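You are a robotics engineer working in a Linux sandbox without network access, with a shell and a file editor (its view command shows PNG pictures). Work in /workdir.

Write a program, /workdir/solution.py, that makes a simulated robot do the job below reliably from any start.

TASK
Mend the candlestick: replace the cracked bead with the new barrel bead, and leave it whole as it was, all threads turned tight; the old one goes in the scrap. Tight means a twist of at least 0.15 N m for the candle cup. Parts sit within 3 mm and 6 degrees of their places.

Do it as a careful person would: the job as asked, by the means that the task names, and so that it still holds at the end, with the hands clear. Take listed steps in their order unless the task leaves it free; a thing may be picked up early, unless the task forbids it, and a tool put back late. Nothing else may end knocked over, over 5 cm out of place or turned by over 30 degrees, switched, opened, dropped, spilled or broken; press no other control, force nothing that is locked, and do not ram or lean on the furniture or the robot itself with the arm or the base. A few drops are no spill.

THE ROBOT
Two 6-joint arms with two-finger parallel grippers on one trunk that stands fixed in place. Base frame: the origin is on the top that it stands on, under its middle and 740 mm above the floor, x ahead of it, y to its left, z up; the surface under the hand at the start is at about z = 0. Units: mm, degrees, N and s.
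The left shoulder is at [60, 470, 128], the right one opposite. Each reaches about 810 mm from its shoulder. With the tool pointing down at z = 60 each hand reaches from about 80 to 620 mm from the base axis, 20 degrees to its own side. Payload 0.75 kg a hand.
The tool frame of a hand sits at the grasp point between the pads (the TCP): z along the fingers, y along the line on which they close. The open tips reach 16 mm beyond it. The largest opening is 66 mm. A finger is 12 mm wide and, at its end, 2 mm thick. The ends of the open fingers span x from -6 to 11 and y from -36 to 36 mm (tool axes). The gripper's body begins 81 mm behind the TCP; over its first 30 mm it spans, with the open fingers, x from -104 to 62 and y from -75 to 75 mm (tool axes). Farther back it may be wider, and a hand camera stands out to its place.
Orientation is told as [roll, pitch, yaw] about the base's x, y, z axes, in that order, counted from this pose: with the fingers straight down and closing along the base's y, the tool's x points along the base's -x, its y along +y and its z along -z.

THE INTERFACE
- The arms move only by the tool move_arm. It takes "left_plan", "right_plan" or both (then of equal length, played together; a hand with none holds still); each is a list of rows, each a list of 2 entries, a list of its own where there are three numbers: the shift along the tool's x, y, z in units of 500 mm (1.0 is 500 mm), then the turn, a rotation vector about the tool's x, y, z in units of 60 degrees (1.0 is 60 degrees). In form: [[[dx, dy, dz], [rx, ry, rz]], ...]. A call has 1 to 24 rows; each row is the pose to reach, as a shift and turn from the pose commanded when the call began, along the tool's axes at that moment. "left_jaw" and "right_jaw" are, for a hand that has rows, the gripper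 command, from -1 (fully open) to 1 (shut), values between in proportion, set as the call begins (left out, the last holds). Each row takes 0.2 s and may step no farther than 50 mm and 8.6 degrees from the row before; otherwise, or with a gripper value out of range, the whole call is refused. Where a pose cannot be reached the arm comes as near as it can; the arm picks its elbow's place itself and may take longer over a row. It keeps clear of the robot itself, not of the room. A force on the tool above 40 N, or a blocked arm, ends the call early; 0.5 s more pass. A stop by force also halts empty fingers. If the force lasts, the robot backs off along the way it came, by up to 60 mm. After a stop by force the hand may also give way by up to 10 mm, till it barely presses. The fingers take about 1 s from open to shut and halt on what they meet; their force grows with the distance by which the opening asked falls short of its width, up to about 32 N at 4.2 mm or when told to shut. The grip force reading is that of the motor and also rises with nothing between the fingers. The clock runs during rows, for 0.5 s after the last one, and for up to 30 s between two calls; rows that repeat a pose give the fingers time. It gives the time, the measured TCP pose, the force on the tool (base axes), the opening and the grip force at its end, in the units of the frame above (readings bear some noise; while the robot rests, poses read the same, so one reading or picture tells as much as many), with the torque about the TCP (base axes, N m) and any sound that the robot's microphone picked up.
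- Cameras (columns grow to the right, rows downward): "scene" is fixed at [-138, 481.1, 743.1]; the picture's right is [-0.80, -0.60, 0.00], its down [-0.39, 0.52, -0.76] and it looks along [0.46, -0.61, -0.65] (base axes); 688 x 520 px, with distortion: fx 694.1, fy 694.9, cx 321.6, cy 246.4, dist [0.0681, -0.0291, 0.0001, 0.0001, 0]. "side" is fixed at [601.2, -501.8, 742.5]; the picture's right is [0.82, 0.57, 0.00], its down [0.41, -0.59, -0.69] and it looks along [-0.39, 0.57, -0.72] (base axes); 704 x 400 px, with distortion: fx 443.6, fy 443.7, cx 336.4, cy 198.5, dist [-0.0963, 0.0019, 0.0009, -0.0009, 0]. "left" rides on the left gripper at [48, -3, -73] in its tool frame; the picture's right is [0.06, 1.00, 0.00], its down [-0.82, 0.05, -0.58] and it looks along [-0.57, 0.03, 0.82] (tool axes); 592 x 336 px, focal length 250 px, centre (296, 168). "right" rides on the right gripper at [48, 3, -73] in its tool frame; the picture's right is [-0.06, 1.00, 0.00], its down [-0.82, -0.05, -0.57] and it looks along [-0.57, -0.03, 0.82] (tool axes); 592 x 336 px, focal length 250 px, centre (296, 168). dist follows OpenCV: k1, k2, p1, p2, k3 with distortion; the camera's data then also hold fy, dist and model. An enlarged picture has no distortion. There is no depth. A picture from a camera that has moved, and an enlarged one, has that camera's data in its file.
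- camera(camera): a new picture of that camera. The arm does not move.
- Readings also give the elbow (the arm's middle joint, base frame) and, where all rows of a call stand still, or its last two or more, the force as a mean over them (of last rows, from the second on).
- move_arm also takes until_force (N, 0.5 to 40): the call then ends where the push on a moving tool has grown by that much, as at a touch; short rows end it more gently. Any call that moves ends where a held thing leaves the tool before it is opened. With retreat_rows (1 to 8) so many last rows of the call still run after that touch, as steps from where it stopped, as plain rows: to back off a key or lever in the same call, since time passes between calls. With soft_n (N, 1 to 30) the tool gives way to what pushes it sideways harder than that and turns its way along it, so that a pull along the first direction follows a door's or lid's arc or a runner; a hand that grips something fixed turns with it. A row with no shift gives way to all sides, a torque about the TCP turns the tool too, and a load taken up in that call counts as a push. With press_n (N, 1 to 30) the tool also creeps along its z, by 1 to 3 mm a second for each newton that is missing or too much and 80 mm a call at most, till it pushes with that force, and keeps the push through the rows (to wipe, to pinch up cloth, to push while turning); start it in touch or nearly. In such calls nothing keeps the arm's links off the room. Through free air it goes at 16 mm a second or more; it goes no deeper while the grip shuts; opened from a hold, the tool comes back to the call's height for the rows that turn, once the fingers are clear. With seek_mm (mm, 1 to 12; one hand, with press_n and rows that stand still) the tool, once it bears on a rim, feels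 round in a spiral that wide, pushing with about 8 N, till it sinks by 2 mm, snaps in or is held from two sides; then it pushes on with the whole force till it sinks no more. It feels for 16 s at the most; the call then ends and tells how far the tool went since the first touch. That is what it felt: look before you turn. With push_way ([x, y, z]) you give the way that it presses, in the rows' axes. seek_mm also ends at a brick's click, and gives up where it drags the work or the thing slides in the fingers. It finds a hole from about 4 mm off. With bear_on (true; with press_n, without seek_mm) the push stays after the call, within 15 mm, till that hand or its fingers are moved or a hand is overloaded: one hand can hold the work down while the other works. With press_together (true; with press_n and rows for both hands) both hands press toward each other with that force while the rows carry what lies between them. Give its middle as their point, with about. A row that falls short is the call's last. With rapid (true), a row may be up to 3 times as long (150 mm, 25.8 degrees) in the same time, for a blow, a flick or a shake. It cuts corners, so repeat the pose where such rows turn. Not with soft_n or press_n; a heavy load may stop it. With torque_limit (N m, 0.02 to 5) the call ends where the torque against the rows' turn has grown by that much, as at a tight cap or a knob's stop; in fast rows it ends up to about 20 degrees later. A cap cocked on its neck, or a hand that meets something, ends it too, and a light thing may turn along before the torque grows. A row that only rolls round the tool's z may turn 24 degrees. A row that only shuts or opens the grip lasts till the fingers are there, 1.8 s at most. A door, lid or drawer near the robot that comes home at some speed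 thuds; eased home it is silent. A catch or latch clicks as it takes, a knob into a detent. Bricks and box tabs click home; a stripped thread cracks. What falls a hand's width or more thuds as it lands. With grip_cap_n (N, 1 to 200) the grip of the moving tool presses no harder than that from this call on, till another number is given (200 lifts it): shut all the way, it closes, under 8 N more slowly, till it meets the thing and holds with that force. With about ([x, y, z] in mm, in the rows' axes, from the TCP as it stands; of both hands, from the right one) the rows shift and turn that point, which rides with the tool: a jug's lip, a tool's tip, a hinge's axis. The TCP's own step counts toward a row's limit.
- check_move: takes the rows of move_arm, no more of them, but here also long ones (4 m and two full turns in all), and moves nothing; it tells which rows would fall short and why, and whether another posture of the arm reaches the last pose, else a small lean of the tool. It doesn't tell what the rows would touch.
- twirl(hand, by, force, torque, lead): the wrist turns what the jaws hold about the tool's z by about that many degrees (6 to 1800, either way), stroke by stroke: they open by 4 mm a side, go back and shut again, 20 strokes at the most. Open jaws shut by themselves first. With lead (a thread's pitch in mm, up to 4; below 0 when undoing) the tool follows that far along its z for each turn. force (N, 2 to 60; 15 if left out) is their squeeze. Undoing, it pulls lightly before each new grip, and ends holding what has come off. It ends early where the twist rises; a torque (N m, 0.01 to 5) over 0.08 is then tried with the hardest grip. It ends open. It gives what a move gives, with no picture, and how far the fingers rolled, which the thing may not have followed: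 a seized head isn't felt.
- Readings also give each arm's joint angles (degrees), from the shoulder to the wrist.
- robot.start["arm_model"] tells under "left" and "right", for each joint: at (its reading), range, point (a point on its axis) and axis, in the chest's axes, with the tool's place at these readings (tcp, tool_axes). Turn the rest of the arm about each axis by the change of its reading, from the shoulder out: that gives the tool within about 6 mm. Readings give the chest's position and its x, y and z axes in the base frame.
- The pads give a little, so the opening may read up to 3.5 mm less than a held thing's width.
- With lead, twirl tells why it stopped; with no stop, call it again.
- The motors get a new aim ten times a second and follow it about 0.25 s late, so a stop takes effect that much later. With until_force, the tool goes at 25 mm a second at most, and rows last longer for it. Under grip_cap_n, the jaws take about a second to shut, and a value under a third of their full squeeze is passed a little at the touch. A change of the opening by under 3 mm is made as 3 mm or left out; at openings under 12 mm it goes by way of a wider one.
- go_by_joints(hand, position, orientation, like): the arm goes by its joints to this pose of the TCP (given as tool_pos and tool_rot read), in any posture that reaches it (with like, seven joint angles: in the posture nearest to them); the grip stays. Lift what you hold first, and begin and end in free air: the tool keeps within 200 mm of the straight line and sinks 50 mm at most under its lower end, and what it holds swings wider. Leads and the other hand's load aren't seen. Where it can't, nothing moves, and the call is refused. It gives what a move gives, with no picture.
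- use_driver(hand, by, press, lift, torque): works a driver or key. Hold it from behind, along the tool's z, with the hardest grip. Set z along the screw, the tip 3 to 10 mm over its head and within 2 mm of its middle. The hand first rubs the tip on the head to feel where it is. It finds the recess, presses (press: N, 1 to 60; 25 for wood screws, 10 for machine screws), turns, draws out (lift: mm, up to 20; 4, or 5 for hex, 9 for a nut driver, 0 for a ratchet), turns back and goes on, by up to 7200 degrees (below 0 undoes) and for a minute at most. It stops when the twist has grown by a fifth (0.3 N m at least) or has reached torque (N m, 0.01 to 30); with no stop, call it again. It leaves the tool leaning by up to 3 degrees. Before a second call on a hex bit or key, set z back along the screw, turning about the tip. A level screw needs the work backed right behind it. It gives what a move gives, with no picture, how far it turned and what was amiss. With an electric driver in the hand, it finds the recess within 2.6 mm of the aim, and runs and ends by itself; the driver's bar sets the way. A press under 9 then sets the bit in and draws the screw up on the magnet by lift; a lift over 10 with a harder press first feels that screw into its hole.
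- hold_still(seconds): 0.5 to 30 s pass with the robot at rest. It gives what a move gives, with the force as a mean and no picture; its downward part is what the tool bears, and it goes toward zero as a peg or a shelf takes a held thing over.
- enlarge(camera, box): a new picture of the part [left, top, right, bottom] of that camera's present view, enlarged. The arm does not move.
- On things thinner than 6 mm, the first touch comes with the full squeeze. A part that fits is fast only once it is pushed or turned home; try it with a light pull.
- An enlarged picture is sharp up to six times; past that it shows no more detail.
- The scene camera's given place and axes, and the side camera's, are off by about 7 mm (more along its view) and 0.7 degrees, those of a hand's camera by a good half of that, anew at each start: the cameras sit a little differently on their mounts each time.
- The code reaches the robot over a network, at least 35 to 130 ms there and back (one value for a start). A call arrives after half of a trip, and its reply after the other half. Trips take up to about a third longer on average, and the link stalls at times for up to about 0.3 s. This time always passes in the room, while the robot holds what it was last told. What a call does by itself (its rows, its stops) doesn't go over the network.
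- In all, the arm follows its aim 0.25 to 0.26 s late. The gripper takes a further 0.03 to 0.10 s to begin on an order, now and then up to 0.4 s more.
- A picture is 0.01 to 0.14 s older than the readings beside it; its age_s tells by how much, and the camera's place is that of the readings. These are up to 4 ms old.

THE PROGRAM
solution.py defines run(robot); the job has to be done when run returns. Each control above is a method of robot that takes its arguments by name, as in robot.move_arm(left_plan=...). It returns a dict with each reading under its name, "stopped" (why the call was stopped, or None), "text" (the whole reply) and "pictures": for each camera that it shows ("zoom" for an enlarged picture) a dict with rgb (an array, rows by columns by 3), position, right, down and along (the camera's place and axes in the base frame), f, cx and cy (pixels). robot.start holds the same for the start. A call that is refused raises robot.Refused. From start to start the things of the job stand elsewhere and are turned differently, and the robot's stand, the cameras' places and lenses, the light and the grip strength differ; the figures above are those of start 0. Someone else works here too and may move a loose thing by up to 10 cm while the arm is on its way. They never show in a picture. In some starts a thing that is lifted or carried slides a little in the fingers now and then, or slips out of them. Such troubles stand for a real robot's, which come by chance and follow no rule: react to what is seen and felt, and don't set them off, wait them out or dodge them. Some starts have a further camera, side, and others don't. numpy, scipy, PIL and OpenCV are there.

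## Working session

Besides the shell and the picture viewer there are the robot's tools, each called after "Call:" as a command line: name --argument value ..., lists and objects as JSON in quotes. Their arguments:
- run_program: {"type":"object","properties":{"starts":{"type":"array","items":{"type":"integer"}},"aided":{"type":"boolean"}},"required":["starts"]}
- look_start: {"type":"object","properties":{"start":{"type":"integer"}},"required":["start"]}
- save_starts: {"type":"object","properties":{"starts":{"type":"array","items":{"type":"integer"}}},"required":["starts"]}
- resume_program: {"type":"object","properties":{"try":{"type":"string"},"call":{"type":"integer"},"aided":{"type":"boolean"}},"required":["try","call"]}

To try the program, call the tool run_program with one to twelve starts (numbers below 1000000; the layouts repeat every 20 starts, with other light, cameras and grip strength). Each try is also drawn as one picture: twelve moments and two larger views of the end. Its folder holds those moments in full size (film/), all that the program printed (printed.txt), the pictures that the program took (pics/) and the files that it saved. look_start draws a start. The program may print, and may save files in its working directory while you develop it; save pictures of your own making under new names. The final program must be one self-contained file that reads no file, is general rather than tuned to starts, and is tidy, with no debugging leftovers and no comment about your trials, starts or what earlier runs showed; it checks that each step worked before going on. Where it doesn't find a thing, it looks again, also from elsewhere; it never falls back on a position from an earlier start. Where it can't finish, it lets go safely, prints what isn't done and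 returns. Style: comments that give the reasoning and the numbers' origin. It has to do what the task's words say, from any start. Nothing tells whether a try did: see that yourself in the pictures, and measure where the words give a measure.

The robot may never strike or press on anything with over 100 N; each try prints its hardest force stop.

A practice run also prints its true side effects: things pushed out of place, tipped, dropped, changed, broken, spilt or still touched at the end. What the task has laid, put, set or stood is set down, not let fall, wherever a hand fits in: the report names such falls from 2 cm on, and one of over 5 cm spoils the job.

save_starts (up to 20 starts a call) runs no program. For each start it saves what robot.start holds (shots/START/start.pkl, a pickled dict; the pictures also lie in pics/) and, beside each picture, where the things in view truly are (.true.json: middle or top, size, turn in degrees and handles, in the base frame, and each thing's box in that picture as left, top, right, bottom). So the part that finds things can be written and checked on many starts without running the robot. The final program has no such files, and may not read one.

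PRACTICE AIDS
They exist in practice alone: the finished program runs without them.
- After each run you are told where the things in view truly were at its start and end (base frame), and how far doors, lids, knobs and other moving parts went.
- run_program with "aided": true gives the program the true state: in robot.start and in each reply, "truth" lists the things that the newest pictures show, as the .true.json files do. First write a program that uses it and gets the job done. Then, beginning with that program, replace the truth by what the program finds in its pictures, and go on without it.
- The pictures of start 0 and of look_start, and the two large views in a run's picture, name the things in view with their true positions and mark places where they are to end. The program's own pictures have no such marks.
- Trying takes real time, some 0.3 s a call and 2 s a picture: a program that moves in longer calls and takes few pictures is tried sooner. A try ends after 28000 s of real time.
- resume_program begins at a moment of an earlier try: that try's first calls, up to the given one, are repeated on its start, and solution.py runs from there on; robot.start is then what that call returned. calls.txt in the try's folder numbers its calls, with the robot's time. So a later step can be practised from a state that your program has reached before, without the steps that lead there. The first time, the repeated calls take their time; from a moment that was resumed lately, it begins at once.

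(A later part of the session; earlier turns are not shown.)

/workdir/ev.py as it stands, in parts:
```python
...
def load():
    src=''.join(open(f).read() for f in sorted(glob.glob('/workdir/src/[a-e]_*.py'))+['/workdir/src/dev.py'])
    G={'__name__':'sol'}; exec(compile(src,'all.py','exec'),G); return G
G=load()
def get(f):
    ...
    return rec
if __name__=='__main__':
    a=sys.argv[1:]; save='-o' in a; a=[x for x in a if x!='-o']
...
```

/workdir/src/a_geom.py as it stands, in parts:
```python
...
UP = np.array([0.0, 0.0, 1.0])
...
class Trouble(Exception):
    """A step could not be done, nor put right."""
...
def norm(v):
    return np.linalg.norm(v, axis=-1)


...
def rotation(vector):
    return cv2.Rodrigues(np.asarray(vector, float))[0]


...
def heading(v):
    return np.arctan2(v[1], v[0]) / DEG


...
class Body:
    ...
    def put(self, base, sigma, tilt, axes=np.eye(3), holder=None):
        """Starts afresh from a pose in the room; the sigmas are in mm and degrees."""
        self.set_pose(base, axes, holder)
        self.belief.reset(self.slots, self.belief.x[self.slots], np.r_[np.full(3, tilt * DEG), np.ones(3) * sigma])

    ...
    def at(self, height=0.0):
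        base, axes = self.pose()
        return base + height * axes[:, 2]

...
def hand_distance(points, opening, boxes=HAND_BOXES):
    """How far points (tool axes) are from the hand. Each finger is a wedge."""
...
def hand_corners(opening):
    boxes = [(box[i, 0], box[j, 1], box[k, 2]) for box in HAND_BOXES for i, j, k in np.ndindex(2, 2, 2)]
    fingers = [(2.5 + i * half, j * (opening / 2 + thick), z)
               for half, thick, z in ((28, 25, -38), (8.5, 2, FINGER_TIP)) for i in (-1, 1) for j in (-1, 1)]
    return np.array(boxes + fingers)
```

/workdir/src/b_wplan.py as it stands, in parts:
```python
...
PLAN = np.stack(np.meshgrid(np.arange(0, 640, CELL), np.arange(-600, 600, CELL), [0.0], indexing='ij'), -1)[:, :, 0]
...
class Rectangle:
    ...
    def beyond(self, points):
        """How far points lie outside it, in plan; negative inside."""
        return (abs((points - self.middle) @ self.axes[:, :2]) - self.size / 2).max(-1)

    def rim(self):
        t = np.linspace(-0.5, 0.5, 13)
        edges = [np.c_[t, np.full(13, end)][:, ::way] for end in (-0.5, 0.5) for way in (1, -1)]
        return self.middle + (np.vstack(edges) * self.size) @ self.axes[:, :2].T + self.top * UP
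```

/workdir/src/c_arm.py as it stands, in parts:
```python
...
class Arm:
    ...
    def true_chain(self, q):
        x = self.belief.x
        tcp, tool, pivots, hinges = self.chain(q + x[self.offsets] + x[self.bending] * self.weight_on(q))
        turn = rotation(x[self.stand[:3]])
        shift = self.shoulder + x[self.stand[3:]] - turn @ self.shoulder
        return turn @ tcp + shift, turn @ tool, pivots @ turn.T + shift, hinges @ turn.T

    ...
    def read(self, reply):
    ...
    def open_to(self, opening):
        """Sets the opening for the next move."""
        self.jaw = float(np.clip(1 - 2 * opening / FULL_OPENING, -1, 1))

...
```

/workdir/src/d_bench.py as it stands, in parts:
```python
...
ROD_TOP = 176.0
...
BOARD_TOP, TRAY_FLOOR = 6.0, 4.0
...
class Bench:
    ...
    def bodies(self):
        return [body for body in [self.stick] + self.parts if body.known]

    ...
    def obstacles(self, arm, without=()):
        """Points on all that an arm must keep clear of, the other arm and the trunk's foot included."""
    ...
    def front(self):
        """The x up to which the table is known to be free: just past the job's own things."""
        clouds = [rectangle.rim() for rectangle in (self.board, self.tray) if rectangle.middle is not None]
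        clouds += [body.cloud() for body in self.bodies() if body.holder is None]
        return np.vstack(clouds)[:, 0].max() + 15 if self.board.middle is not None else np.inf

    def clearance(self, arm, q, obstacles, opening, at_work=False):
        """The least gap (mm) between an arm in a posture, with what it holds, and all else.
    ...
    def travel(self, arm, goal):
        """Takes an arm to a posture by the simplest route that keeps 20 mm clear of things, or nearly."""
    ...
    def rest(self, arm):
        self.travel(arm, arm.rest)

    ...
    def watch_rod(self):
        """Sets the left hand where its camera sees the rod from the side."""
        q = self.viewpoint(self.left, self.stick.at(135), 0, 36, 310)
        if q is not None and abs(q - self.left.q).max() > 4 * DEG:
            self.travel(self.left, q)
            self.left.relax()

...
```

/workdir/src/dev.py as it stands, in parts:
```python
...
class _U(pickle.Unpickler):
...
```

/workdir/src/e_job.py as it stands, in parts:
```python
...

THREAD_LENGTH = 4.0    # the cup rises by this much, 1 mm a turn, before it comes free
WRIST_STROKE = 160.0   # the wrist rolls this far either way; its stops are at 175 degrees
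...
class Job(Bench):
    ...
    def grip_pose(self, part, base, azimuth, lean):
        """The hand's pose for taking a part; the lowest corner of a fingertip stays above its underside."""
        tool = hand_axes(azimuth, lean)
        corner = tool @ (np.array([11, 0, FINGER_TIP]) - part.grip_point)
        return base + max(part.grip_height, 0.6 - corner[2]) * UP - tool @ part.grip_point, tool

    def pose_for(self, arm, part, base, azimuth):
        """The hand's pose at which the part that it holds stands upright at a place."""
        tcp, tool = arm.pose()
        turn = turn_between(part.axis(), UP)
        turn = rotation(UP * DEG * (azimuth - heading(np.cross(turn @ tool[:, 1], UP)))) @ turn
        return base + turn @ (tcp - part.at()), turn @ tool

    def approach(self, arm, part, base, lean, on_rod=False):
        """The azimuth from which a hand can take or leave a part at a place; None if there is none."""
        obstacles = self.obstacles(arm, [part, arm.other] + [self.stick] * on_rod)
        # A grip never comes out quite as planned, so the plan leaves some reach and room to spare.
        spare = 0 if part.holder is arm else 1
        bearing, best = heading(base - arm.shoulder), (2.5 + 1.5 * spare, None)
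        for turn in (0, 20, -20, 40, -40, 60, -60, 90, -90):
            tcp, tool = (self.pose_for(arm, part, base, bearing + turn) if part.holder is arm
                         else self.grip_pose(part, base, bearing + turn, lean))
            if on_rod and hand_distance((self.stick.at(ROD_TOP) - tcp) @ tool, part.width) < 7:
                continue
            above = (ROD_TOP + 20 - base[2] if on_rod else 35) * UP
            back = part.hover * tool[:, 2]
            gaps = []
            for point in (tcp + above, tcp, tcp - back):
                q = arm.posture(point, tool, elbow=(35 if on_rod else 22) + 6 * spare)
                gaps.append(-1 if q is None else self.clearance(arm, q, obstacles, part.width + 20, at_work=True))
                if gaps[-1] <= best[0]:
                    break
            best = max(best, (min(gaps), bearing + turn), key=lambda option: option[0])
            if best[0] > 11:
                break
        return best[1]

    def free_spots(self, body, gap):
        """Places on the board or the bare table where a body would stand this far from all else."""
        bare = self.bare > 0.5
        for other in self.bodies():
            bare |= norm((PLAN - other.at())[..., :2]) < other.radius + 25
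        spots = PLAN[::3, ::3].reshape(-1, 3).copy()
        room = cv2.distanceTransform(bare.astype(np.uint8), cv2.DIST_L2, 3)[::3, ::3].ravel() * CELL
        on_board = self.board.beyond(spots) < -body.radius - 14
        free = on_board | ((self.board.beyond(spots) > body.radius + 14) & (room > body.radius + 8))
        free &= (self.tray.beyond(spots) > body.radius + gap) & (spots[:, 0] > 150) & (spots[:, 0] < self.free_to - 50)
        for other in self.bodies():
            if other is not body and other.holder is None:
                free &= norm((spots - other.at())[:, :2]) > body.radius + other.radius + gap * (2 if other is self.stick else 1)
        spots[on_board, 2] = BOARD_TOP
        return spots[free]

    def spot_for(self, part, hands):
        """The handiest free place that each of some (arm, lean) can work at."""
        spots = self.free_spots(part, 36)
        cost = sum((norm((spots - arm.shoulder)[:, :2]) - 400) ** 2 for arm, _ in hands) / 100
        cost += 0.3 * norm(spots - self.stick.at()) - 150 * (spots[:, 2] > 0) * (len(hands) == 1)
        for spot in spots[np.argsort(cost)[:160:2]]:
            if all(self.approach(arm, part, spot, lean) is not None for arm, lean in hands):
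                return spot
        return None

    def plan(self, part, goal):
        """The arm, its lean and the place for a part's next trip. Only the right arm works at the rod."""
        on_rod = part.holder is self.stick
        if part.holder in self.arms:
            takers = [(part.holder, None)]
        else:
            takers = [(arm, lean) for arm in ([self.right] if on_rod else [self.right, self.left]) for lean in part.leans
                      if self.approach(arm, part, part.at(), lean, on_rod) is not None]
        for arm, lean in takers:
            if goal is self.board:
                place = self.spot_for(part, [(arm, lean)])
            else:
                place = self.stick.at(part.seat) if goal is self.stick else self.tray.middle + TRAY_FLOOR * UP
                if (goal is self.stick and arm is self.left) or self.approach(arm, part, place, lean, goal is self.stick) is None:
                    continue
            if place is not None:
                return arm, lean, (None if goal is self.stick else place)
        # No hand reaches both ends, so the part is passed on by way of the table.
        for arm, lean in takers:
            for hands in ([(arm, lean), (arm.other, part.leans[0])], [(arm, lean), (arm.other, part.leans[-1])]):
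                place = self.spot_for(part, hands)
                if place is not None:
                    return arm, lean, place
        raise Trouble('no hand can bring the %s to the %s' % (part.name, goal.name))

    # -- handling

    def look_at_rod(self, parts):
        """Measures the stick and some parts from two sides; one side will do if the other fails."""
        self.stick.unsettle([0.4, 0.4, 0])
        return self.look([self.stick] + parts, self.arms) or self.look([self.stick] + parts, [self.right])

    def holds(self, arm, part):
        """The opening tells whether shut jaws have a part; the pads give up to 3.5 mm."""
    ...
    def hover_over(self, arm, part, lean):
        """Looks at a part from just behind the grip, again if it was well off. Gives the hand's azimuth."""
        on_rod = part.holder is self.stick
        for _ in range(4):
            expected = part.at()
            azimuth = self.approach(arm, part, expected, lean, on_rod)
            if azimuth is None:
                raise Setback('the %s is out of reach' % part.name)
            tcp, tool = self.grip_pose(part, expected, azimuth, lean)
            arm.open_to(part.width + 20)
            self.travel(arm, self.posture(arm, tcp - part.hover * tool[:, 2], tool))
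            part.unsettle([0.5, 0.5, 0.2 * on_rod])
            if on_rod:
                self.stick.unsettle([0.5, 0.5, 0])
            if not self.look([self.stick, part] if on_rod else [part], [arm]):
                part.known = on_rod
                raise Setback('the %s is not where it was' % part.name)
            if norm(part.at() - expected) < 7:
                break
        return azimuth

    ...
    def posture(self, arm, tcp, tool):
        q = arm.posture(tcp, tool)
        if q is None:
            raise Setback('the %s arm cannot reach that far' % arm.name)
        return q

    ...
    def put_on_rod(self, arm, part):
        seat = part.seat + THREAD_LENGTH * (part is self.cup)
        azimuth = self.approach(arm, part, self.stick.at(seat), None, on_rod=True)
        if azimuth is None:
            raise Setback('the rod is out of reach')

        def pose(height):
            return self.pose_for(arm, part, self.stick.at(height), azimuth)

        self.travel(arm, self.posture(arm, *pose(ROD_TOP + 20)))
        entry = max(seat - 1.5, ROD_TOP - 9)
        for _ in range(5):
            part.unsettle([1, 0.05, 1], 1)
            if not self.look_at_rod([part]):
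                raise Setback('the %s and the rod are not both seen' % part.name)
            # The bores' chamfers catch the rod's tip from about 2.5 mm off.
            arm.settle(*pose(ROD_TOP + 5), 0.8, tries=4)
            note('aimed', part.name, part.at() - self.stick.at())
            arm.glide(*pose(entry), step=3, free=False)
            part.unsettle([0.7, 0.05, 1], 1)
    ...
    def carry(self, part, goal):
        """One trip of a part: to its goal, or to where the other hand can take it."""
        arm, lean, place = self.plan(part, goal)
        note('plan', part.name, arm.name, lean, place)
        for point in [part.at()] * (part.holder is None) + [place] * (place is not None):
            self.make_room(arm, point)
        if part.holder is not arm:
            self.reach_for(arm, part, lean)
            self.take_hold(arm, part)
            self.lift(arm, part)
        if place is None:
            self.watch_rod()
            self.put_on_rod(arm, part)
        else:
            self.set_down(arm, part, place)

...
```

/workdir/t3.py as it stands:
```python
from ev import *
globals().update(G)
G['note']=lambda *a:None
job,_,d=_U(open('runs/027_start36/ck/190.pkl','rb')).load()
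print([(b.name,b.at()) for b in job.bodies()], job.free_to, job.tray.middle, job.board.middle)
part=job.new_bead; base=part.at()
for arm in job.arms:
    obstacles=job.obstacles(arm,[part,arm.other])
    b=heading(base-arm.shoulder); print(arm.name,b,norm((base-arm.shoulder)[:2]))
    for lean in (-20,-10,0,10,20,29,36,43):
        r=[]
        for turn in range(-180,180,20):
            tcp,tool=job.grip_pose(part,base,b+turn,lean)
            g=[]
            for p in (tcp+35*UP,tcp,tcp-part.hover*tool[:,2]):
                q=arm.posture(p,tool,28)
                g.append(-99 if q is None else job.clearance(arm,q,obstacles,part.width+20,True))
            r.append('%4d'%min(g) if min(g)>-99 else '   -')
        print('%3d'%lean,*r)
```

View /workdir/runs/027_start36/film.png

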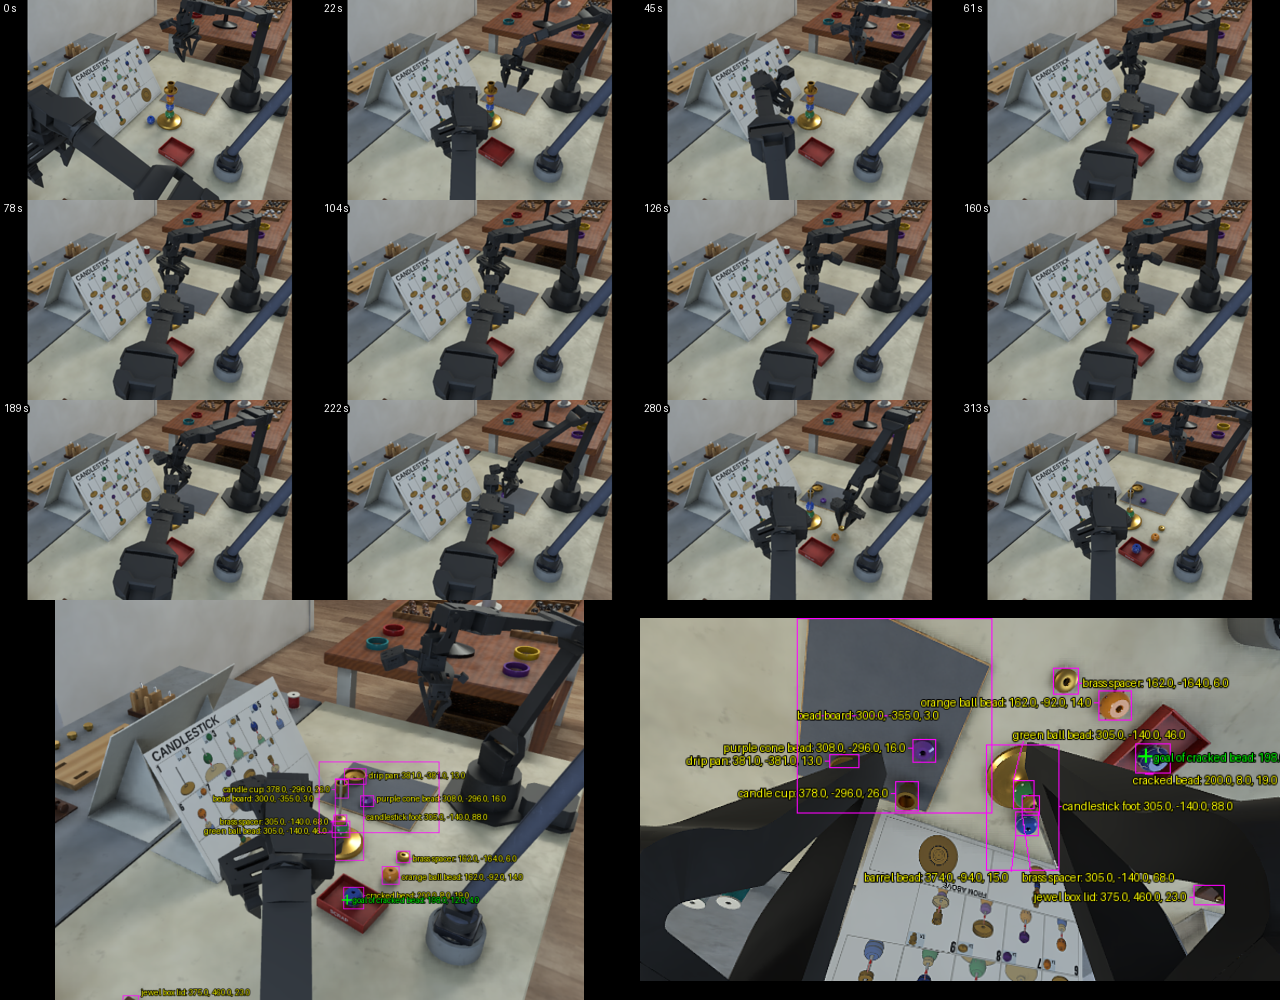

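```bash
cd /workdir && python3 - <<'E'
import json,glob
import numpy as np
for s in (16,6,0,8):
    seen={}
    for f in sorted(glob.glob(f'shots/{s}/pics/*.true.json')):
        t=json.load(open(f)); t=t if isinstance(t,list) else t.get('things',t)
        for x in t: seen[x['name']]={k:v for k,v in x.items() if k not in('name','box')}
    print(s)
    for n,v in seen.items():
        c=v.get('centre',v.get('top'))
        if c[0]<900 and abs(c[1])<700 and 'bead' not in n: print('  ',n,v)
E
cat >> t3.py <<'E'
arm=job.right; obstacles=job.obstacles(arm,[part,arm.other]); b=heading(base-arm.shoulder)
def comp(q,opening):
    tcp, tool, pivots, _ = arm.true_chain(q)
    corners = tcp + hand_corners(opening) @ tool.T
    near = obstacles[norm(obstacles - tcp) < 330]
    forearm = np.linspace(pivots[2], pivots[4], 9)
    hd=hand_distance((near - tcp) @ tool, opening)
    return np.array([hd.min(), (norm(obstacles[::3, None] - forearm).ravel() - 40).min(),
                (job.free_to + 0.35 * corners[:, 2] - corners[:, 0]).min(), (corners[:-4, 2] - BOARD_TOP).min()]),near[hd.argmin()]
for lean in (0,10,20,29):
  for turn in (-160,-140,-60,-40,-20,0,20,40,120,140):
    tcp,tool=job.grip_pose(part,base,b+turn,lean)
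    out=[]
    for p in (tcp+35*UP,tcp,tcp-part.hover*tool[:,2]):
        q=arm.posture(p,tool,28)
        if q is not None: out.append(comp(q,56))
    if len(out)==3: print(lean,turn,np.min([o[0] for o in out],0),out[1][1])
E
python3 t3.py | tail -42
```

```text
16
   brass spacer {'centre': [305.0, -140.0, 110.0], 'size': [27.0, 27.0, 12.0], 'yaw': -90.0, 'tilt': 0, 'foot_top_z': [104.0, 116.0]}
   drip pan {'centre': [305.0, -140.0, 170.0], 'size': [56.0, 56.0, 14.0], 'yaw': -90.0, 'tilt': 0, 'foot_top_z': [163.0, 177.0]}
   candle cup {'centre': [305.0, -140.0, 188.0], 'size': [30.0, 30.0, 40.0], 'yaw': -90.0, 'tilt': 0, 'foot_top_z': [168.0, 208.0]}
   scrap {'top': [198.0, 12.0, 4.0], 'size': [100.0, 80.0], 'yaw': 171.0}
   round stone {'centre': [253.0, 460.0, 14.0], 'size': [21.0, 21.0, 16.0], 'yaw': -90.0, 'tilt': 0, 'foot_top_z': [6.0, 22.0]}
   square stone {'centre': [193.0, 460.0, 13.0], 'size': [19.0, 19.0, 14.0], 'yaw': -73.0, 'tilt': 0, 'foot_top_z': [6.0, 21.0]}
   jewel box lid {'centre': [375.0, 460.0, 23.0], 'size': [160.0, 110.0, 46.0], 'yaw': -90.0, 'tilt': 0, 'foot_top_z': [0.0, 46.0]}
   stone board {'centre': [223.0, 460.0, 3.0], 'size': [180.0, 120.0, 6.0], 'yaw': -90.0, 'tilt': 0, 'foot_top_z': [0.0, 6.0]}
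6
   brass spacer {'centre': [355.0, -90.0, 110.0], 'size': [27.0, 27.0, 12.0], 'yaw': -90.0, 'tilt': 0, 'foot_top_z': [104.0, 116.0]}
   drip pan {'centre': [355.0, -90.0, 170.0], 'size': [56.0, 56.0, 14.0], 'yaw': -90.0, 'tilt': 0, 'foot_top_z': [163.0, 177.0]}
   candle cup {'centre': [355.0, -90.0, 188.0], 'size': [30.0, 30.0, 40.0], 'yaw': -90.0, 'tilt': 0, 'foot_top_z': [168.0, 208.0]}
   scrap {'top': [325.0, 150.0, 4.0], 'size': [100.0, 80.0], 'yaw': 43.0}
   square stone {'centre': [243.0, 510.0, 13.0], 'size': [19.0, 19.0, 14.0], 'yaw': -73.0, 'tilt': 0, 'foot_top_z': [6.0, 21.0]}
   candlestick foot {'centre': [355.0, -90.0, 88.0], 'size': [112.0, 112.0, 176.0], 'yaw': -90.0, 'tilt': 0, 'foot_top_z': [0.0, 176.0]}
   round stone {'centre': [303.0, 510.0, 14.0], 'size': [21.0, 21.0, 16.0], 'yaw': -90.0, 'tilt': 0, 'foot_top_z': [6.0, 22.0]}
   oval stone {'centre': [243.0, 452.0, 14.0], 'size': [22.0, 32.0, 16.0], 'yaw': -112.0, 'tilt': 0, 'foot_top_z': [6.0, 22.0]}
0
   brass spacer {'centre': [305.0, -40.0, 110.0], 'size': [27.0, 27.0, 12.0], 'yaw': -90.0, 'tilt': 0, 'foot_top_z': [104.0, 116.0]}
   drip pan {'centre': [305.0, -40.0, 170.0], 'size': [56.0, 56.0, 14.0], 'yaw': -90.0, 'tilt': 0, 'foot_top_z': [163.0, 177.0]}
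   candle cup {'centre': [305.0, -40.0, 188.0], 'size': [30.0, 30.0, 40.0], 'yaw': -90.0, 'tilt': 0, 'foot_top_z': [168.0, 208.0]}
   scrap {'top': [365.0, 160.0, 4.0], 'size': [100.0, 80.0], 'yaw': -90.0}
   candlestick foot {'centre': [305.0, -40.0, 88.0], 'size': [112.0, 112.0, 176.0], 'yaw': -90.0, 'tilt': 0, 'foot_top_z': [0.0, 176.0]}
   scrap tray {'centre': [365.0, 160.0, 11.0], 'size': [110.0, 90.0, 22.0], 'yaw': -90.0, 'tilt': 0, 'foot_top_z': [0.0, 22.0]}
   leaflet {'centre': [547.0, -82.0, 133.0], 'size': [420.0, 193.0, 265.0], 'yaw': -89.0, 'tilt': 0, 'foot_top_z': [0.0, 265.0]}
   square stone {'centre': [253.0, 502.0, 13.0], 'size': [19.0, 19.0, 14.0], 'yaw': -101.0, 'tilt': 0, 'foot_top_z': [6.0, 21.0]}
   oval stone {'centre': [193.0, 502.0, 14.0], 'size': [22.0, 32.0, 16.0], 'yaw': -112.0, 'tilt': 0, 'foot_top_z': [6.0, 22.0]}
8
   brass spacer {'centre': [355.0, -90.0, 110.0], 'size': [27.0, 27.0, 12.0], 'yaw': -90.0, 'tilt': 0, 'foot_top_z': [104.0, 116.0]}
   drip pan {'centre': [355.0, -90.0, 170.0], 'size': [56.0, 56.0, 14.0], 'yaw': -90.0, 'tilt': 0, 'foot_top_z': [163.0, 177.0]}
   candle cup {'centre': [355.0, -90.0, 188.0], 'size': [30.0, 30.0, 40.0], 'yaw': -90.0, 'tilt': 0, 'foot_top_z': [168.0, 208.0]}
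   scrap {'top': [244.0, 80.0, 4.0], 'size': [100.0, 80.0], 'yaw': 93.0}
   square stone {'centre': [243.0, 510.0, 13.0], 'size': [19.0, 19.0, 14.0], 'yaw': -73.0, 'tilt': 0, 'foot_top_z': [6.0, 21.0]}
   candlestick foot {'centre': [355.0, -90.0, 88.0], 'size': [112.0, 112.0, 176.0], 'yaw': -90.0, 'tilt': 0, 'foot_top_z': [0.0, 176.0]}
   round stone {'centre': [303.0, 510.0, 14.0], 'size': [21.0, 21.0, 16.0], 'yaw': -90.0, 'tilt': 0, 'foot_top_z': [6.0, 22.0]}
   oval stone {'centre': [243.0, 452.0, 14.0], 'size': [22.0, 32.0, 16.0], 'yaw': -112.0, 'tilt': 0, 'foot_top_z': [6.0, 22.0]}
 29    -    -    2   -1    0    0   -5   -2  -13   -4   -5   -1  -10  -18  -25  -34  -34    -
 36    -    -    -   -1    0    0   -9   -4   -3    -   -9   -1  -15  -32  -53  -64    -    -
 43    -    -    -   -1   -1    0  -11  -10    0    -  -11   -2  -21  -46  -84  -97    -    -
0 -160 [ 4.6 41.4 12.1 54.5] [ 337.1 -100.5    5.5]
0 -140 [ 1.0 41.9 18.1 54.5] [ 344.9 -109.2    5.5]
0 -60 [  5.1  43.6 -18.3  54.5] [ 354.4 -130.5    5.5]
0 -40 [ 12.1  43.6 -18.0  54.5] [ 308.8 -135.5   74.0]
0 -20 [ 14.1  43.6 -18.0  54.5] [ 308.8 -135.5   74.0]
0 0 [12.6 43.3 -4.7 54.5] [ 308.8 -135.5   74.0]
0 20 [ 4.6 42.9 11.7 54.5] [ 337.1 -100.5    5.5]
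0 40 [ 1.0 42.4 18.1 54.5] [ 344.9 -109.2    5.5]
0 120 [ 5.1 40.8 20.3 54.5] [ 354.4 -130.5    5.5]
0 140 [ 0.0 40.7 20.4 54.5] [ 302.5 -142.2  108.3]
10 -160 [ 4.6 42.7  4.5 48.9] [ 337.1 -100.5    5.5]
10 -140 [ 1.7 39.4 15.6 48.9] [ 340.7 -112.3   11.0]
10 -60 [ 4.3 26.8  4.4 48.9] [ 354.4 -130.5    5.5]
10 -40 [ 0.0 25.4  4.8 48.9] [ 303.1 -131.3   74.0]
10 -20 [ 0.0 26.4  2.8 48.9] [ 302.5 -142.2  115.1]
10 0 [ 0.0 29.4 12.4 48.9] [ 311.0 -142.2   74.0]
10 20 [ 2.4 36.4 18.8 48.9] [ 337.1 -100.5    5.5]
10 40 [ 0.0 42.8 16.4 48.9] [ 302.5 -142.2  101.5]
10 120 [ 3.4 55.8  5.1 48.9] [ 354.4 -130.5    5.5]
10 140 [ 0.0 53.4  5.3 48.9] [ 302.5 -142.2  121.8]
20 -160 [ 4.6 33.7 -3.5 42.1] [ 337.1 -100.5    5.5]
20 -140 [ 2.3 32.1 12.2 42.1] [ 340.7 -112.3   11.0]
20 -60 [-2.1 19.4 28.7 42.1] [ 302.5 -142.2  101.5]
20 -40 [ 0.0  4.3 29.1 42.1] [ 302.5 -142.2  128.6]
20 -20 [ 0.0 -2.1 24.8 42.1] [ 302.5 -142.2   60.9]
20 0 [ 0.0  7.9 30.0 42.1] [ 302.5 -142.2  128.6]
20 20 [-0.2 26.5 25.0 42.1] [ 302.5 -142.2   94.8]
20 40 [-0.4 47.0 13.2 42.1] [ 340.7 -112.3   11.0]
20 120 [ 5.2 69.6 -9.1 42.1] [ 354.4 -130.5    5.5]
20 140 [ 7.2 59.3 -9.1 42.1] [ 302.5 -142.2  135.4]
29 -140 [ 2.8 19.0  8.5 35.2] [ 340.7 -112.3   11.0]
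29 -60 [-5.6 23.2 44.4 35.2] [ 308.8 -135.5   74.0]
29 -40 [-2.1 -1.9 44.9 35.2] [ 302.5 -142.2   94.8]
29 -20 [  0.0 -13.6  36.4  35.2] [ 296.5 -142.2   47.4]
29 0 [-4.5  3.9 30.9 35.2] [ 299.5 -139.2   88.0]
29 20 [-5.4 30.5 29.1 35.2] [ 311.1 -135.5   68.0]
29 40 [-1.1 57.4  9.7 35.2] [ 340.7 -112.3   11.0]
29 120 [  5.5  78.6 -34.4  35.2] [ 349.4 -131.6   11.0]
29 140 [ 11.3  58.7 -34.4  35.2] [ 354.4 -130.5    5.5]
```

```bash
cd /workdir && python3 - <<'E'
import json,glob
import numpy as np
for s in range(20):
    seen={}
    for f in sorted(glob.glob(f'shots/{s}/pics/*.true.json')):
        t=json.load(open(f)); t=t if isinstance(t,list) else t.get('things',t)
        for x in t: seen[x['name']]={k:v for k,v in x.items() if k not in('name','box')}
    l=seen.get('leaflet')
    print(s,seen['candle cup']['centre'][:2],seen['barrel bead']['centre'][:2],seen['scrap']['top'][:2],l and (l['centre'],l['size'],l['yaw']))
E
python3 - <<'E'
import os; os.chdir('/workdir')
import sys; sys.path.insert(0,'/workdir')
from ev import *
import glob
for r in sorted(glob.glob('runs/02[4-7]_*')):
    L=None
    for f in sorted(glob.glob(r+'/fits/*.pkl'))[:25]:
        t=G['_U'](open(f,'rb')).load()[4] or []
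        for x in t:
            if x['name']=='leaflet': L=x
        if L: break
    print(r,L and (L['centre'],L['size'],L['yaw']))
E
```

```text
0 [305.0, -40.0] [264.0, 175.0] [365.0, 160.0] ([547.0, -82.0, 133.0], [420.0, 193.0, 265.0], -89.0)
1 [355.0, 10.0] [321.0, 133.0] [415.0, 210.0] ([612.0, 22.0, 133.0], [420.0, 193.0, 265.0], -90.0)
2 [305.0, -140.0] [222.0, -124.0] [317.0, 56.0] None
3 [355.0, -90.0] [288.0, -3.0] [393.0, 49.0] ([606.0, -60.0, 133.0], [420.0, 193.0, 265.0], -88.0)
4 [305.0, -140.0] [178.0, -3.0] [193.0, 103.0] None
5 [355.0, -90.0] [278.0, 110.0] [415.0, 110.0] ([601.0, -39.0, 133.0], [420.0, 193.0, 265.0], -92.0)
6 [355.0, -90.0] [446.0, -115.0] [325.0, 150.0] None
7 [355.0, -140.0] [204.0, 17.0] [415.0, 60.0] ([607.0, -151.0, 133.0], [420.0, 193.0, 265.0], -90.0)
8 [355.0, -90.0] [413.0, 24.0] [244.0, 80.0] None
9 [305.0, -90.0] [202.0, 162.0] [365.0, 110.0] ([552.0, -106.0, 133.0], [420.0, 193.0, 265.0], -87.0)
10 [355.0, -140.0] [222.0, -88.0] [415.0, 60.0] None
11 [355.0, 10.0] [331.0, 137.0] [190.0, 149.0] ([594.0, 31.0, 133.0], [420.0, 193.0, 265.0], -93.0)
12 [355.0, -90.0] [321.0, 113.0] [415.0, 110.0] ([604.0, -127.0, 133.0], [420.0, 193.0, 265.0], -87.0)
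13 [355.0, -90.0] [264.0, -100.0] [196.0, 71.0] None
14 [355.0, 10.0] [221.0, 190.0] [386.0, 175.0] ([592.0, 15.0, 133.0], [420.0, 193.0, 265.0], -90.0)
15 [355.0, -140.0] [219.0, 74.0] [325.0, 106.0] None
16 [305.0, -140.0] [374.0, -94.0] [198.0, 12.0] None
17 [355.0, -140.0] [236.0, -115.0] [270.0, 26.0] None
18 [355.0, -90.0] [276.0, -23.0] [386.0, 89.0] ([613.0, -41.0, 133.0], [420.0, 193.0, 265.0], -90.0)
19 [305.0, -40.0] [287.0, 48.0] [240.0, 195.0] ([554.0, -36.0, 133.0], [420.0, 193.0, 265.0], -93.0)
runs/024_start9 ([552.0, -106.0, 133.0], [420.0, 193.0, 265.0], -87.0)
runs/025_start1 ([612.0, 22.0, 133.0], [420.0, 193.0, 265.0], -90.0)
runs/026_start22 ([563.0, -75.0, 133.0], [420.0, 193.0, 265.0], -89.0)
runs/026_start26 ([601.0, -87.0, 133.0], [420.0, 193.0, 265.0], -94.0)
runs/026_start33 ([600.0, -56.0, 133.0], [420.0, 193.0, 265.0], -87.0)
runs/026_start39 ([554.0, -36.0, 133.0], [420.0, 193.0, 265.0], -93.0)
runs/027_start20 ([547.0, -82.0, 133.0], [420.0, 193.0, 265.0], -89.0)
runs/027_start25 ([601.0, -39.0, 133.0], [420.0, 193.0, 265.0], -92.0)
runs/027_start30 ([599.0, -195.0, 133.0], [420.0, 193.0, 265.0], -86.0)
runs/027_start31 ([594.0, 31.0, 133.0], [420.0, 193.0, 265.0], -93.0)
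runs/027_start36 ([548.0, -119.0, 133.0], [420.0, 193.0, 265.0], -93.0)
runs/027_start38 ([613.0, -41.0, 133.0], [420.0, 193.0, 265.0], -90.0)
```

```bash
cd /workdir && cp -r src src_bak_027 && python3 - <<'E'
import re
p='src/e_job.py'; s=open(p).read()
a=s.index("    def approach(self"); b=s.index("    def free_spots")
s=s[:a]+'''    def room_at(self, arm, part, tcp, tool, obstacles, rise, elbow, least):
        """The least gap of a hand at a grip, above it and behind it; -1 if one of these is out of reach."""
        gap = np.inf
        for point in (tcp, tcp + rise * UP, tcp - part.hover * tool[:, 2]):
            q = arm.posture(point, tool, elbow)
            gap = min(gap, -1 if q is None else self.clearance(arm, q, obstacles, part.width + JAW_ROOM, at_work=True))
            if gap <= least:
                break
        return gap

    def approach(self, arm, part, base, lean, on_rod=False, turns=AZIMUTHS):
        """The azimuth from which a hand can take or leave a part at a place; None if there is none.

        With no lean given, the hand holds the part already.
        """
        obstacles = self.obstacles(arm, [part, arm.other] + [self.stick] * on_rod)
        # A grip never comes out quite as planned, so the plan leaves some reach and room to spare.
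        spare = lean is not None
        rise, elbow = (ROD_TOP + 20 - base[2], 35) if on_rod else (35, 22)
        bearing, best = heading(base - arm.shoulder), (2.5 + 1.5 * spare, None)
        for turn in turns:
            tcp, tool = (self.pose_for(arm, part, base, bearing + turn) if lean is None
                         else self.grip_pose(part, base, bearing + turn, lean))
            if on_rod and hand_distance((self.stick.at(ROD_TOP) - tcp) @ tool, part.width) < 7:
                continue
            gap = self.room_at(arm, part, tcp, tool, obstacles, rise, elbow + 6 * spare, best[0])
            best = max(best, (gap, bearing + turn), key=lambda option: option[0])
            if best[0] > 11:
                break
        return best[1]

'''+s[b:]
a=s.index("    def spot_for(self"); b=s.index("    # -- handling")
s=s[:a]+'''    def spot_for(self, part, hands):
        """The handiest free place that each of some (arm, lean) can work at."""
        spots = self.free_spots(part, 36)
        cost = sum((norm((spots - arm.shoulder)[:, :2]) - 400) ** 2 for arm, _ in hands) / 100
        cost += 0.3 * norm(spots - self.stick.at()) - 150 * (spots[:, 2] > 0) * (len(hands) == 1)
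        for spot in spots[np.argsort(cost)[:200:2]]:
            if all(self.approach(arm, part, spot, lean, turns=AZIMUTHS[:7]) is not None for arm, lean in hands):
                return spot
        return None

    def hands_at(self, part, place, on_rod):
        """Yields each (arm, lean) that can take or leave a part at a place. Only the right arm works at the rod."""
        for leans in (part.leans, [] if on_rod else [lean for lean in SPARE_LEANS if lean not in part.leans]):
            for arm in [self.right] if on_rod else [self.right, self.left]:
                for lean in leans:
                    if self.approach(arm, part, place, lean, on_rod) is not None:
                        yield arm, lean

    def plan(self, part, goal):
        """The arm, its lean and the place for a part's next trip; no place if it goes on the rod."""
        to_rod, takers = goal is self.stick, []
        end = self.stick.at(part.seat) if to_rod else self.tray.middle + TRAY_FLOOR * UP
        for arm, lean in ([(part.holder, None)] if part.holder in self.arms
                          else self.hands_at(part, part.at(), part.holder is self.stick)):
            takers.append((arm, lean))
            if goal is self.board:
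                place = self.spot_for(part, [(arm, lean)])
                if place is not None:
                    return arm, lean, place
            elif not (to_rod and (arm is self.left or lean not in part.leans + [None])):
                if self.approach(arm, part, end, lean, to_rod) is not None:
                    return arm, lean, (None if to_rod else end)
        # No one grip serves at both ends, so the part is first set down where a better one can be taken.
        givers = [] if goal is self.board else list(self.hands_at(part, end, to_rod))
        for giver in givers[::2]:
            for taker in takers[::2]:
                place = self.spot_for(part, [taker, giver])
                if place is not None:
                    return *taker, place
        raise Trouble('no hand can bring the %s to the %s' % (part.name, goal.name))

'''+s[b:]
s=s.replace("arm.open_to(part.width + 20)","arm.open_to(part.width + JAW_ROOM)")
s=s.replace('''        if place is None:
            self.watch_rod()
            self.put_on_rod(arm, part)''','''        if place is None:
            self.put_on_rod(arm, part)''')
s=s.replace('''        self.travel(arm, self.posture(arm, *pose(ROD_TOP + 20)))
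        entry''','''        self.travel(arm, self.posture(arm, *pose(ROD_TOP + 20)))
        self.watch_rod()
        entry''')
s=s.replace('''THREAD_LENGTH = 4.0 ''','''JAW_ROOM = 20.0        # the jaws come to a part opened this much wider than it is
# Degrees from an arm's own bearing at which a hand may come to a thing, the handiest first.
AZIMUTHS = [0, 20, -20, 40, -40, 60, -60, 10, -10, 30, -30, 50, -50, 75, -75, 90, -90, 110, -110, 130, -130, 150, -150]
SPARE_LEANS = [20, 12, 6, 0, -12]      # for a part that stands too close to others for its usual grips
THREAD_LENGTH = 4.0 ''')
open(p,'w').write(s)
E
cat > tplan.py <<'E'
# offline planner test on synthetic layouts
from ev import *
import time,sys
globals().update(G)
G['note']=lambda *a:None
def trial(seed):
    rng=np.random.default_rng(seed)
    job,_,d=_U(open('runs/027_start25/ck/%s'%sorted(os.listdir('runs/027_start25/ck'),key=lambda n:int(n[:-4]))[1],'rb')).load()
    st=np.array([rng.choice([305,355]),rng.choice([-140,-90,-40,10]),0.])
    job.stick.put(st,1,1); job.board.middle=st+[-5,-215,0]; job.board.axes=rotation([0,0,np.pi/2])
    while True:
        job.tray.middle=np.array([rng.uniform(185,st[0]+62),st[1]+rng.uniform(130,260),0]); job.tray.axes=rotation([0,0,rng.uniform(0,3.14)])
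        if job.tray.beyond(st)>66: break
    while True:
        a=rng.uniform(-np.pi,np.pi); r=rng.uniform(82,130) if rng.random()<.7 else rng.uniform(130,280)
        p=st+r*np.array([np.cos(a),np.sin(a),0])
        if 175<p[0]<st[0]+95 and job.tray.beyond(p)>24 and job.board.beyond(p)>22 and p[1]>st[1]-100: break
    job.new_bead.put(p,1,1); job.bare[:]=1; job.bare[norm(PLAN[...,:2])<90]=0; job.free_to=job.front()
    for arm in job.arms: arm.q=arm.rest.copy()
    out=['%d st%s bead%s tray%s:'%(seed,st[:2].astype(int),(p-st)[:2].astype(int),job.tray.middle[:2].astype(int))]
    t=time.time()
    try:
        for part,goal in [(q,job.board) for q in [job.cup]+job.upper_parts]+[(job.old_bead,job.tray)]+[(q,job.stick) for q in [job.new_bead]+job.upper_parts[::-1]+[job.cup]]:
            for k in range(3):
                arm,lean,place=job.plan(part,goal)
                out.append('%s%d%s'%(arm.name[0],lean,'' if place is None or goal is job.tray and job.tray.beyond(place)<0 else 'B' if place[2]>0 else 'T'))
                if place is None: part.put(job.stick.at(part.seat),1,1,holder=job.stick); break
                part.put(place,1,1)
                if goal is job.board or job.tray.beyond(place)<0: break
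                out.append('>')
            else: out.append('LOOP')
    except Trouble as e: out.append('FAIL '+str(e))
    return ' '.join(out)+' %.0fs'%(time.time()-t)
if __name__=='__main__':
    from multiprocessing import Pool
    for r in Pool(2).imap(trial,range(int(sys.argv[1]),int(sys.argv[2]))): print(r,flush=True)
E
cat > t4.py <<'E'
from ev import *
globals().update(G)
G['note']=lambda *a:None
job,_,d=_U(open('runs/027_start36/ck/190.pkl','rb')).load()
print([(a.name,l,job.approach(a,job.new_bead,job.new_bead.at(),l)) for a,l in job.hands_at(job.new_bead,job.new_bead.at(),False)])
a,l,p=job.plan(job.new_bead,job.stick); print(a.name,l,p)
E
time python3 t4.py; export OMP_NUM_THREADS=1 OPENBLAS_NUM_THREADS=1; timeout 500 python3 tplan.py 0 24
```

```text
[('right', 6, np.float64(59.52470000340715)), ('right', 0, np.float64(59.52470000340715))]
right 6 [ 372.0 -600.0    0.0]
real	0m4.407s
user	0m4.438s
sys	0m0.036s
```

```bash
cd /workdir && export OMP_NUM_THREADS=1 OPENBLAS_NUM_THREADS=1; cat >> t4.py <<'E'
import cv2
part=job.new_bead
spots=job.free_spots(part,36)
im=np.zeros(PLAN.shape[:2]+(3,),np.uint8); im[...]=(job.bare[...,None]*120).astype(np.uint8)
im=cv2.resize(im,None,fx=4,fy=4,interpolation=0)
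def px(p): return int(p[1]+600),int(p[0])
for s in spots:
    ok=job.approach(job.right,part,s,29,turns=AZIMUTHS[:7]) is not None if s[1]<200 else None
    cv2.circle(im,px(s),2,(0,255,0) if ok else (0,0,255) if ok is not None else (255,0,0),-1)
for b in job.bodies(): cv2.circle(im,px(b.at()),int(b.radius),(255,255,0),1)
for r in (job.board,job.tray):
    for p in r.rim(): cv2.circle(im,px(p),1,(255,0,255),-1)
cv2.imwrite('v/m.png',im[::-1,::-1])
E
time python3 t4.py; cat > t5.py <<'E'
from tplan import *
import faulthandler; faulthandler.dump_traceback_later(40,exit=True)
print(trial(0))
E
python3 t5.py
```

```text
[('right', 6, np.float64(59.52470000340715)), ('right', 0, np.float64(59.52470000340715))]
right 6 [ 372.0 -600.0    0.0]
0 st[355 -40] bead[ 16 125] tray[247  95]: r15B r15B r15B r15B r15B r29 r29 r15 r15 r15 r15 r15 0s
real	0m9.751s
user	0m9.665s
sys	0m0.060s
```

View /workdir/v/m.png

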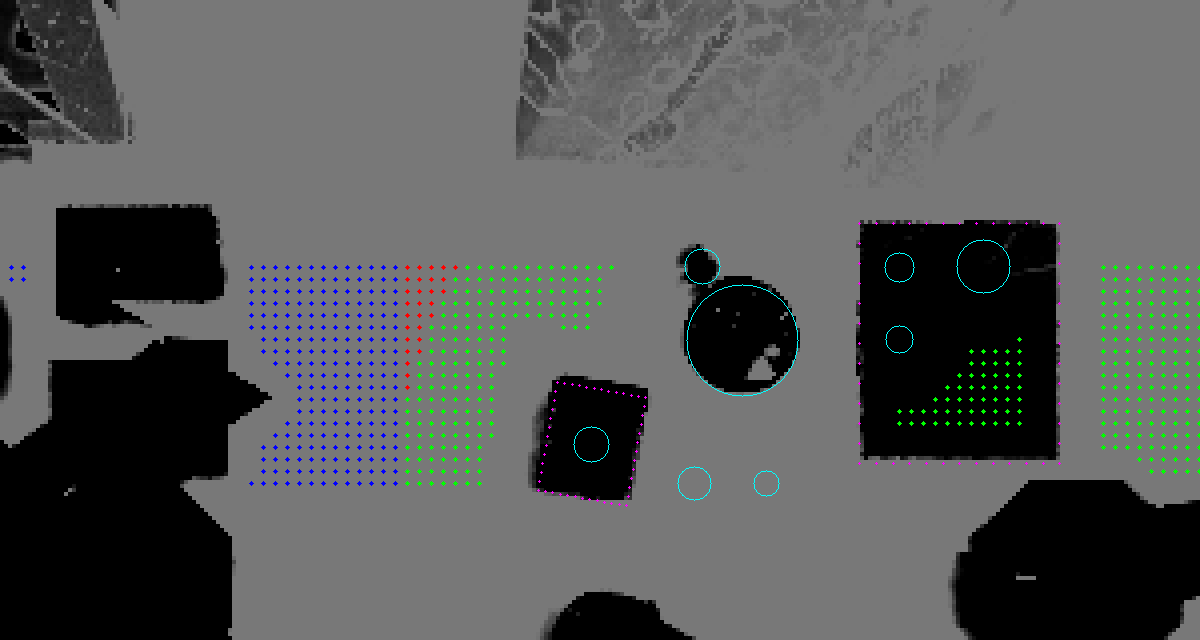

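```bash
cd /workdir && export OMP_NUM_THREADS=1 OPENBLAS_NUM_THREADS=1; python3 - <<'E'
p='src/e_job.py'; s=open(p).read()
s=s.replace('''        cost = sum((norm((spots - arm.shoulder)[:, :2]) - 400) ** 2 for arm, _ in hands) / 100
        cost += 0.3 * norm(spots - self.stick.at()) - 150 * (spots[:, 2] > 0) * (len(hands) == 1)
''','''        # The arms follow best some 400 mm from their shoulders, and the board is there to hold parts.
        cost = np.mean([(norm((spots - arm.shoulder)[:, :2]) - 400) ** 2 for arm, _ in hands], 0) / 100
        cost += (0.3 + 0.5 * (len(hands) - 1)) * norm(spots - self.stick.at()) - 150 * (spots[:, 2] > 0)
''')
open(p,'w').write(s)
p='tplan.py'; s=open(p).read()
s=s.replace("globals().update(G)","globals().update({k:v for k,v in G.items() if k!='__name__'})")
open(p,'w').write(s)
E
python3 t4.py;  timeout 550 python3 tplan.py 0 100 > v/plan.txt; wc -l v/plan.txt; grep -c FAIL v/plan.txt; grep 'FAIL\|>' v/plan.txt
```

```text
[('right', 6, np.float64(59.52470000340715)), ('right', 0, np.float64(59.52470000340715))]
right 6 [ 228.0 -300.0    6.0]
100 v/plan.txt
3
1 st[305 -40] bead[ 70 -45] tray[357 108]: r0B r15B r15B r15B r15B r29 r6T > r29 r15 r15 r15 r15 r0 3s
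4 st[355  10] bead[94 75] tray[303 266]: r25B r15B r15B r15B r15B r29T > l29 l29T > r29 r15 r15 r15 r15 r25 8s
5 st[355  10] bead[-95 -33] tray[372 206]: r25B r15B r15B r15B r15T r29T > l29 r29 r15 r15 r15 r15 r25 4s
7 st[355 -40] bead[-86 180] tray[393 190]: r15B r15B r15B r15B r15B r29T > l29 r29 r15 r15 r15 r15 r15 3s
9 st[305  10] bead[ 54 253] tray[237 218]: r15B r15B r15B r15B r15B r43 l29T > r29 r15 r15 r15 r15 r15 3s
10 st[355  10] bead[-69 107] tray[233 247]: r25B r15B r15B r15B r15T r29T > l29 r29 r15 r15 r15 r15 r25 4s
13 st[355  10] bead[-116   15] tray[383 245]: r25B r15B r15B r15B r15T r29T > l29 r29 r15 r15 r15 r15 r25 5s
14 st[305  10] bead[74 91] tray[250 231]: r15B r15B r15B r15B r15B r43 l29T > r29 r15 r15 r15 r15 r15 3s
17 st[355  10] bead[-135    1] tray[222 212]: r25B r15B r15B r15B r15T r29T > l29 r29 r15 r15 r15 r15 r25 6s
20 st[355 -90] bead[ 73 -46] tray[291  55]: r0B r15B r15B r15B r15B r29 FAIL no hand can bring the new bead to the candlestick 3s
21 st[305  10] bead[ 87 -34] tray[295 232]: r15B r15B r15B r15B r15B r29T > l29 r29 r15 r15 r15 r15 r15 5s
23 st[305 -40] bead[ 91 131] tray[301 106]: r0B r15B r15B r15B r15B r29 l29T > r29 r15 r15 r15 r15 r0 3s
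26 st[355 -90] bead[93 11] tray[239  48]: r0B r15B r15B r15B r15B r29 l29T > r29 r15 r15 r15 r15 r0 3s
28 st[355  10] bead[-117  -38] tray[390 239]: r25B r15B r15B r15B r15T r29T > l29 r29 r15 r15 r15 r15 r25 5s
29 st[ 355 -140] bead[ 68 -63] tray[302  57]: r0B r15B r15B r15B r15T r29 r20B > r29 r15 r15 r15 r15 r0 3s
31 st[355  10] bead[37 75] tray[200 227]: r25B r15B r15B r15B r15T r29T > l29 l29T > r29 r15 r15 r15 r15 r25 7s
40 st[355 -40] bead[ 73 187] tray[345 212]: r15B r15B r15B r15B r15B r29T > l29 l29T > r29 r15 r15 r15 r15 r15 7s
42 st[305  10] bead[-23 100] tray[264 251]: r15B r15B r15B r15B r15B r29T > l29 r29 r15 r15 r15 r15 r15 6s
45 st[355 -40] bead[94 64] tray[307 189]: r15B r15B r15B r15B r15B r36 l29T > r29 r15 r15 r15 r15 r15 4s
50 st[355  10] bead[89 32] tray[378 211]: r25B r15B r15B r15B r15B r29T > l29 l29T > r29 r15 r15 r15 r15 r25 8s
51 st[305  10] bead[ 11 104] tray[240 173]: r15B r15B r15B r15B r15B r29 l29T > r29 r15 r15 r15 r15 r15 3s
55 st[355  10] bead[-99  34] tray[386 168]: r25B r15B r15B r15B r15B r29T > l29 r29 r15 r15 r15 r15 r25 5s
57 st[305 -40] bead[ 80 -63] tray[270 199]: r0B r15B r15B r15B r15B r29T > l29 r20T > r29 r15 r15 r15 r15 r0 7s
62 st[305 -40] bead[-116  117] tray[321 191]: r0B r15B r15B r15B r15B r29T > l29 r29 r15 r15 r15 r15 r0 4s
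63 st[305 -40] bead[90 -3] tray[365 115]: r0B r15B r15B r15B r15B r29 l29T > r29 r15 r15 r15 r15 r0 3s
64 st[355  10] bead[58 59] tray[306 148]: r25B r15B r15B r15B r15T r29 l6T > r29 r15 r15 r15 r15 r25 4s
70 st[355 -90] bead[ 5 91] tray[352  81]: r0B r15B r15B r15B r15B r29 l29T > r29 r15 r15 r15 r15 r0 2s
74 st[305  10] bead[75 32] tray[279 227]: r15B r15B r15B r15B r15B r29T > l29 FAIL no hand can bring the new bead to the candlestick 7s
76 st[355  10] bead[-96 -51] tray[413 228]: r25B r15B r15B r15B r15B r29T > l29 r29 r15 r15 r15 r15 r25 6s
79 st[305  10] bead[-89 -54] tray[198 260]: r15B r15B r15B r15B r15B r29T > l29 r29 r15 r15 r15 r15 r15 4s
82 st[355  10] bead[-93 -50] tray[383 168]: r25B r15B r15B r15B r15T r29T > l29 r29 r15 r15 r15 r15 r25 5s
84 st[355 -40] bead[-151  130] tray[393 187]: r15B r15B r15B r15B r15B r29T > l29 r29 r15 r15 r15 r15 r15 5s
89 st[355 -40] bead[47 76] tray[363 185]: r15B r15B r15B r15B r15B r43 l29T > r29 r15 r15 r15 r15 r15 3s
90 st[355 -90] bead[ 38 109] tray[343 107]: r0B r15B r15B r15B r15B r29 l29T > r29 r15 r15 r15 r15 r0 2s
91 st[355 -90] bead[-87 148] tray[396 146]: r0B r15B r15B r15B r15B r29T > l29 r29 r15 r15 r15 r15 r0 5s
93 st[355  10] bead[ 66 109] tray[311 199]: r25B r15B r15B r15B r15T r29T > l29 l29T > r29 r15 r15 r15 r15 r25 8s
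95 st[305 -40] bead[ 75 -47] tray[351 119]: r0B r15B r15B r15B r15B r29T > l29 r12T > r29 r15 r15 r15 r15 r0 6s
96 st[355 -40] bead[84 17] tray[355 161]: r15B r15B r15B r15B r15B r29T > l29 FAIL no hand can bring the new bead to the candlestick 5s
99 st[355 -40] bead[71 63] tray[316 156]: r15B r15B r15B r15B r15B r29 l29T > r29 r15 r15 r15 r15 r15 3s
```

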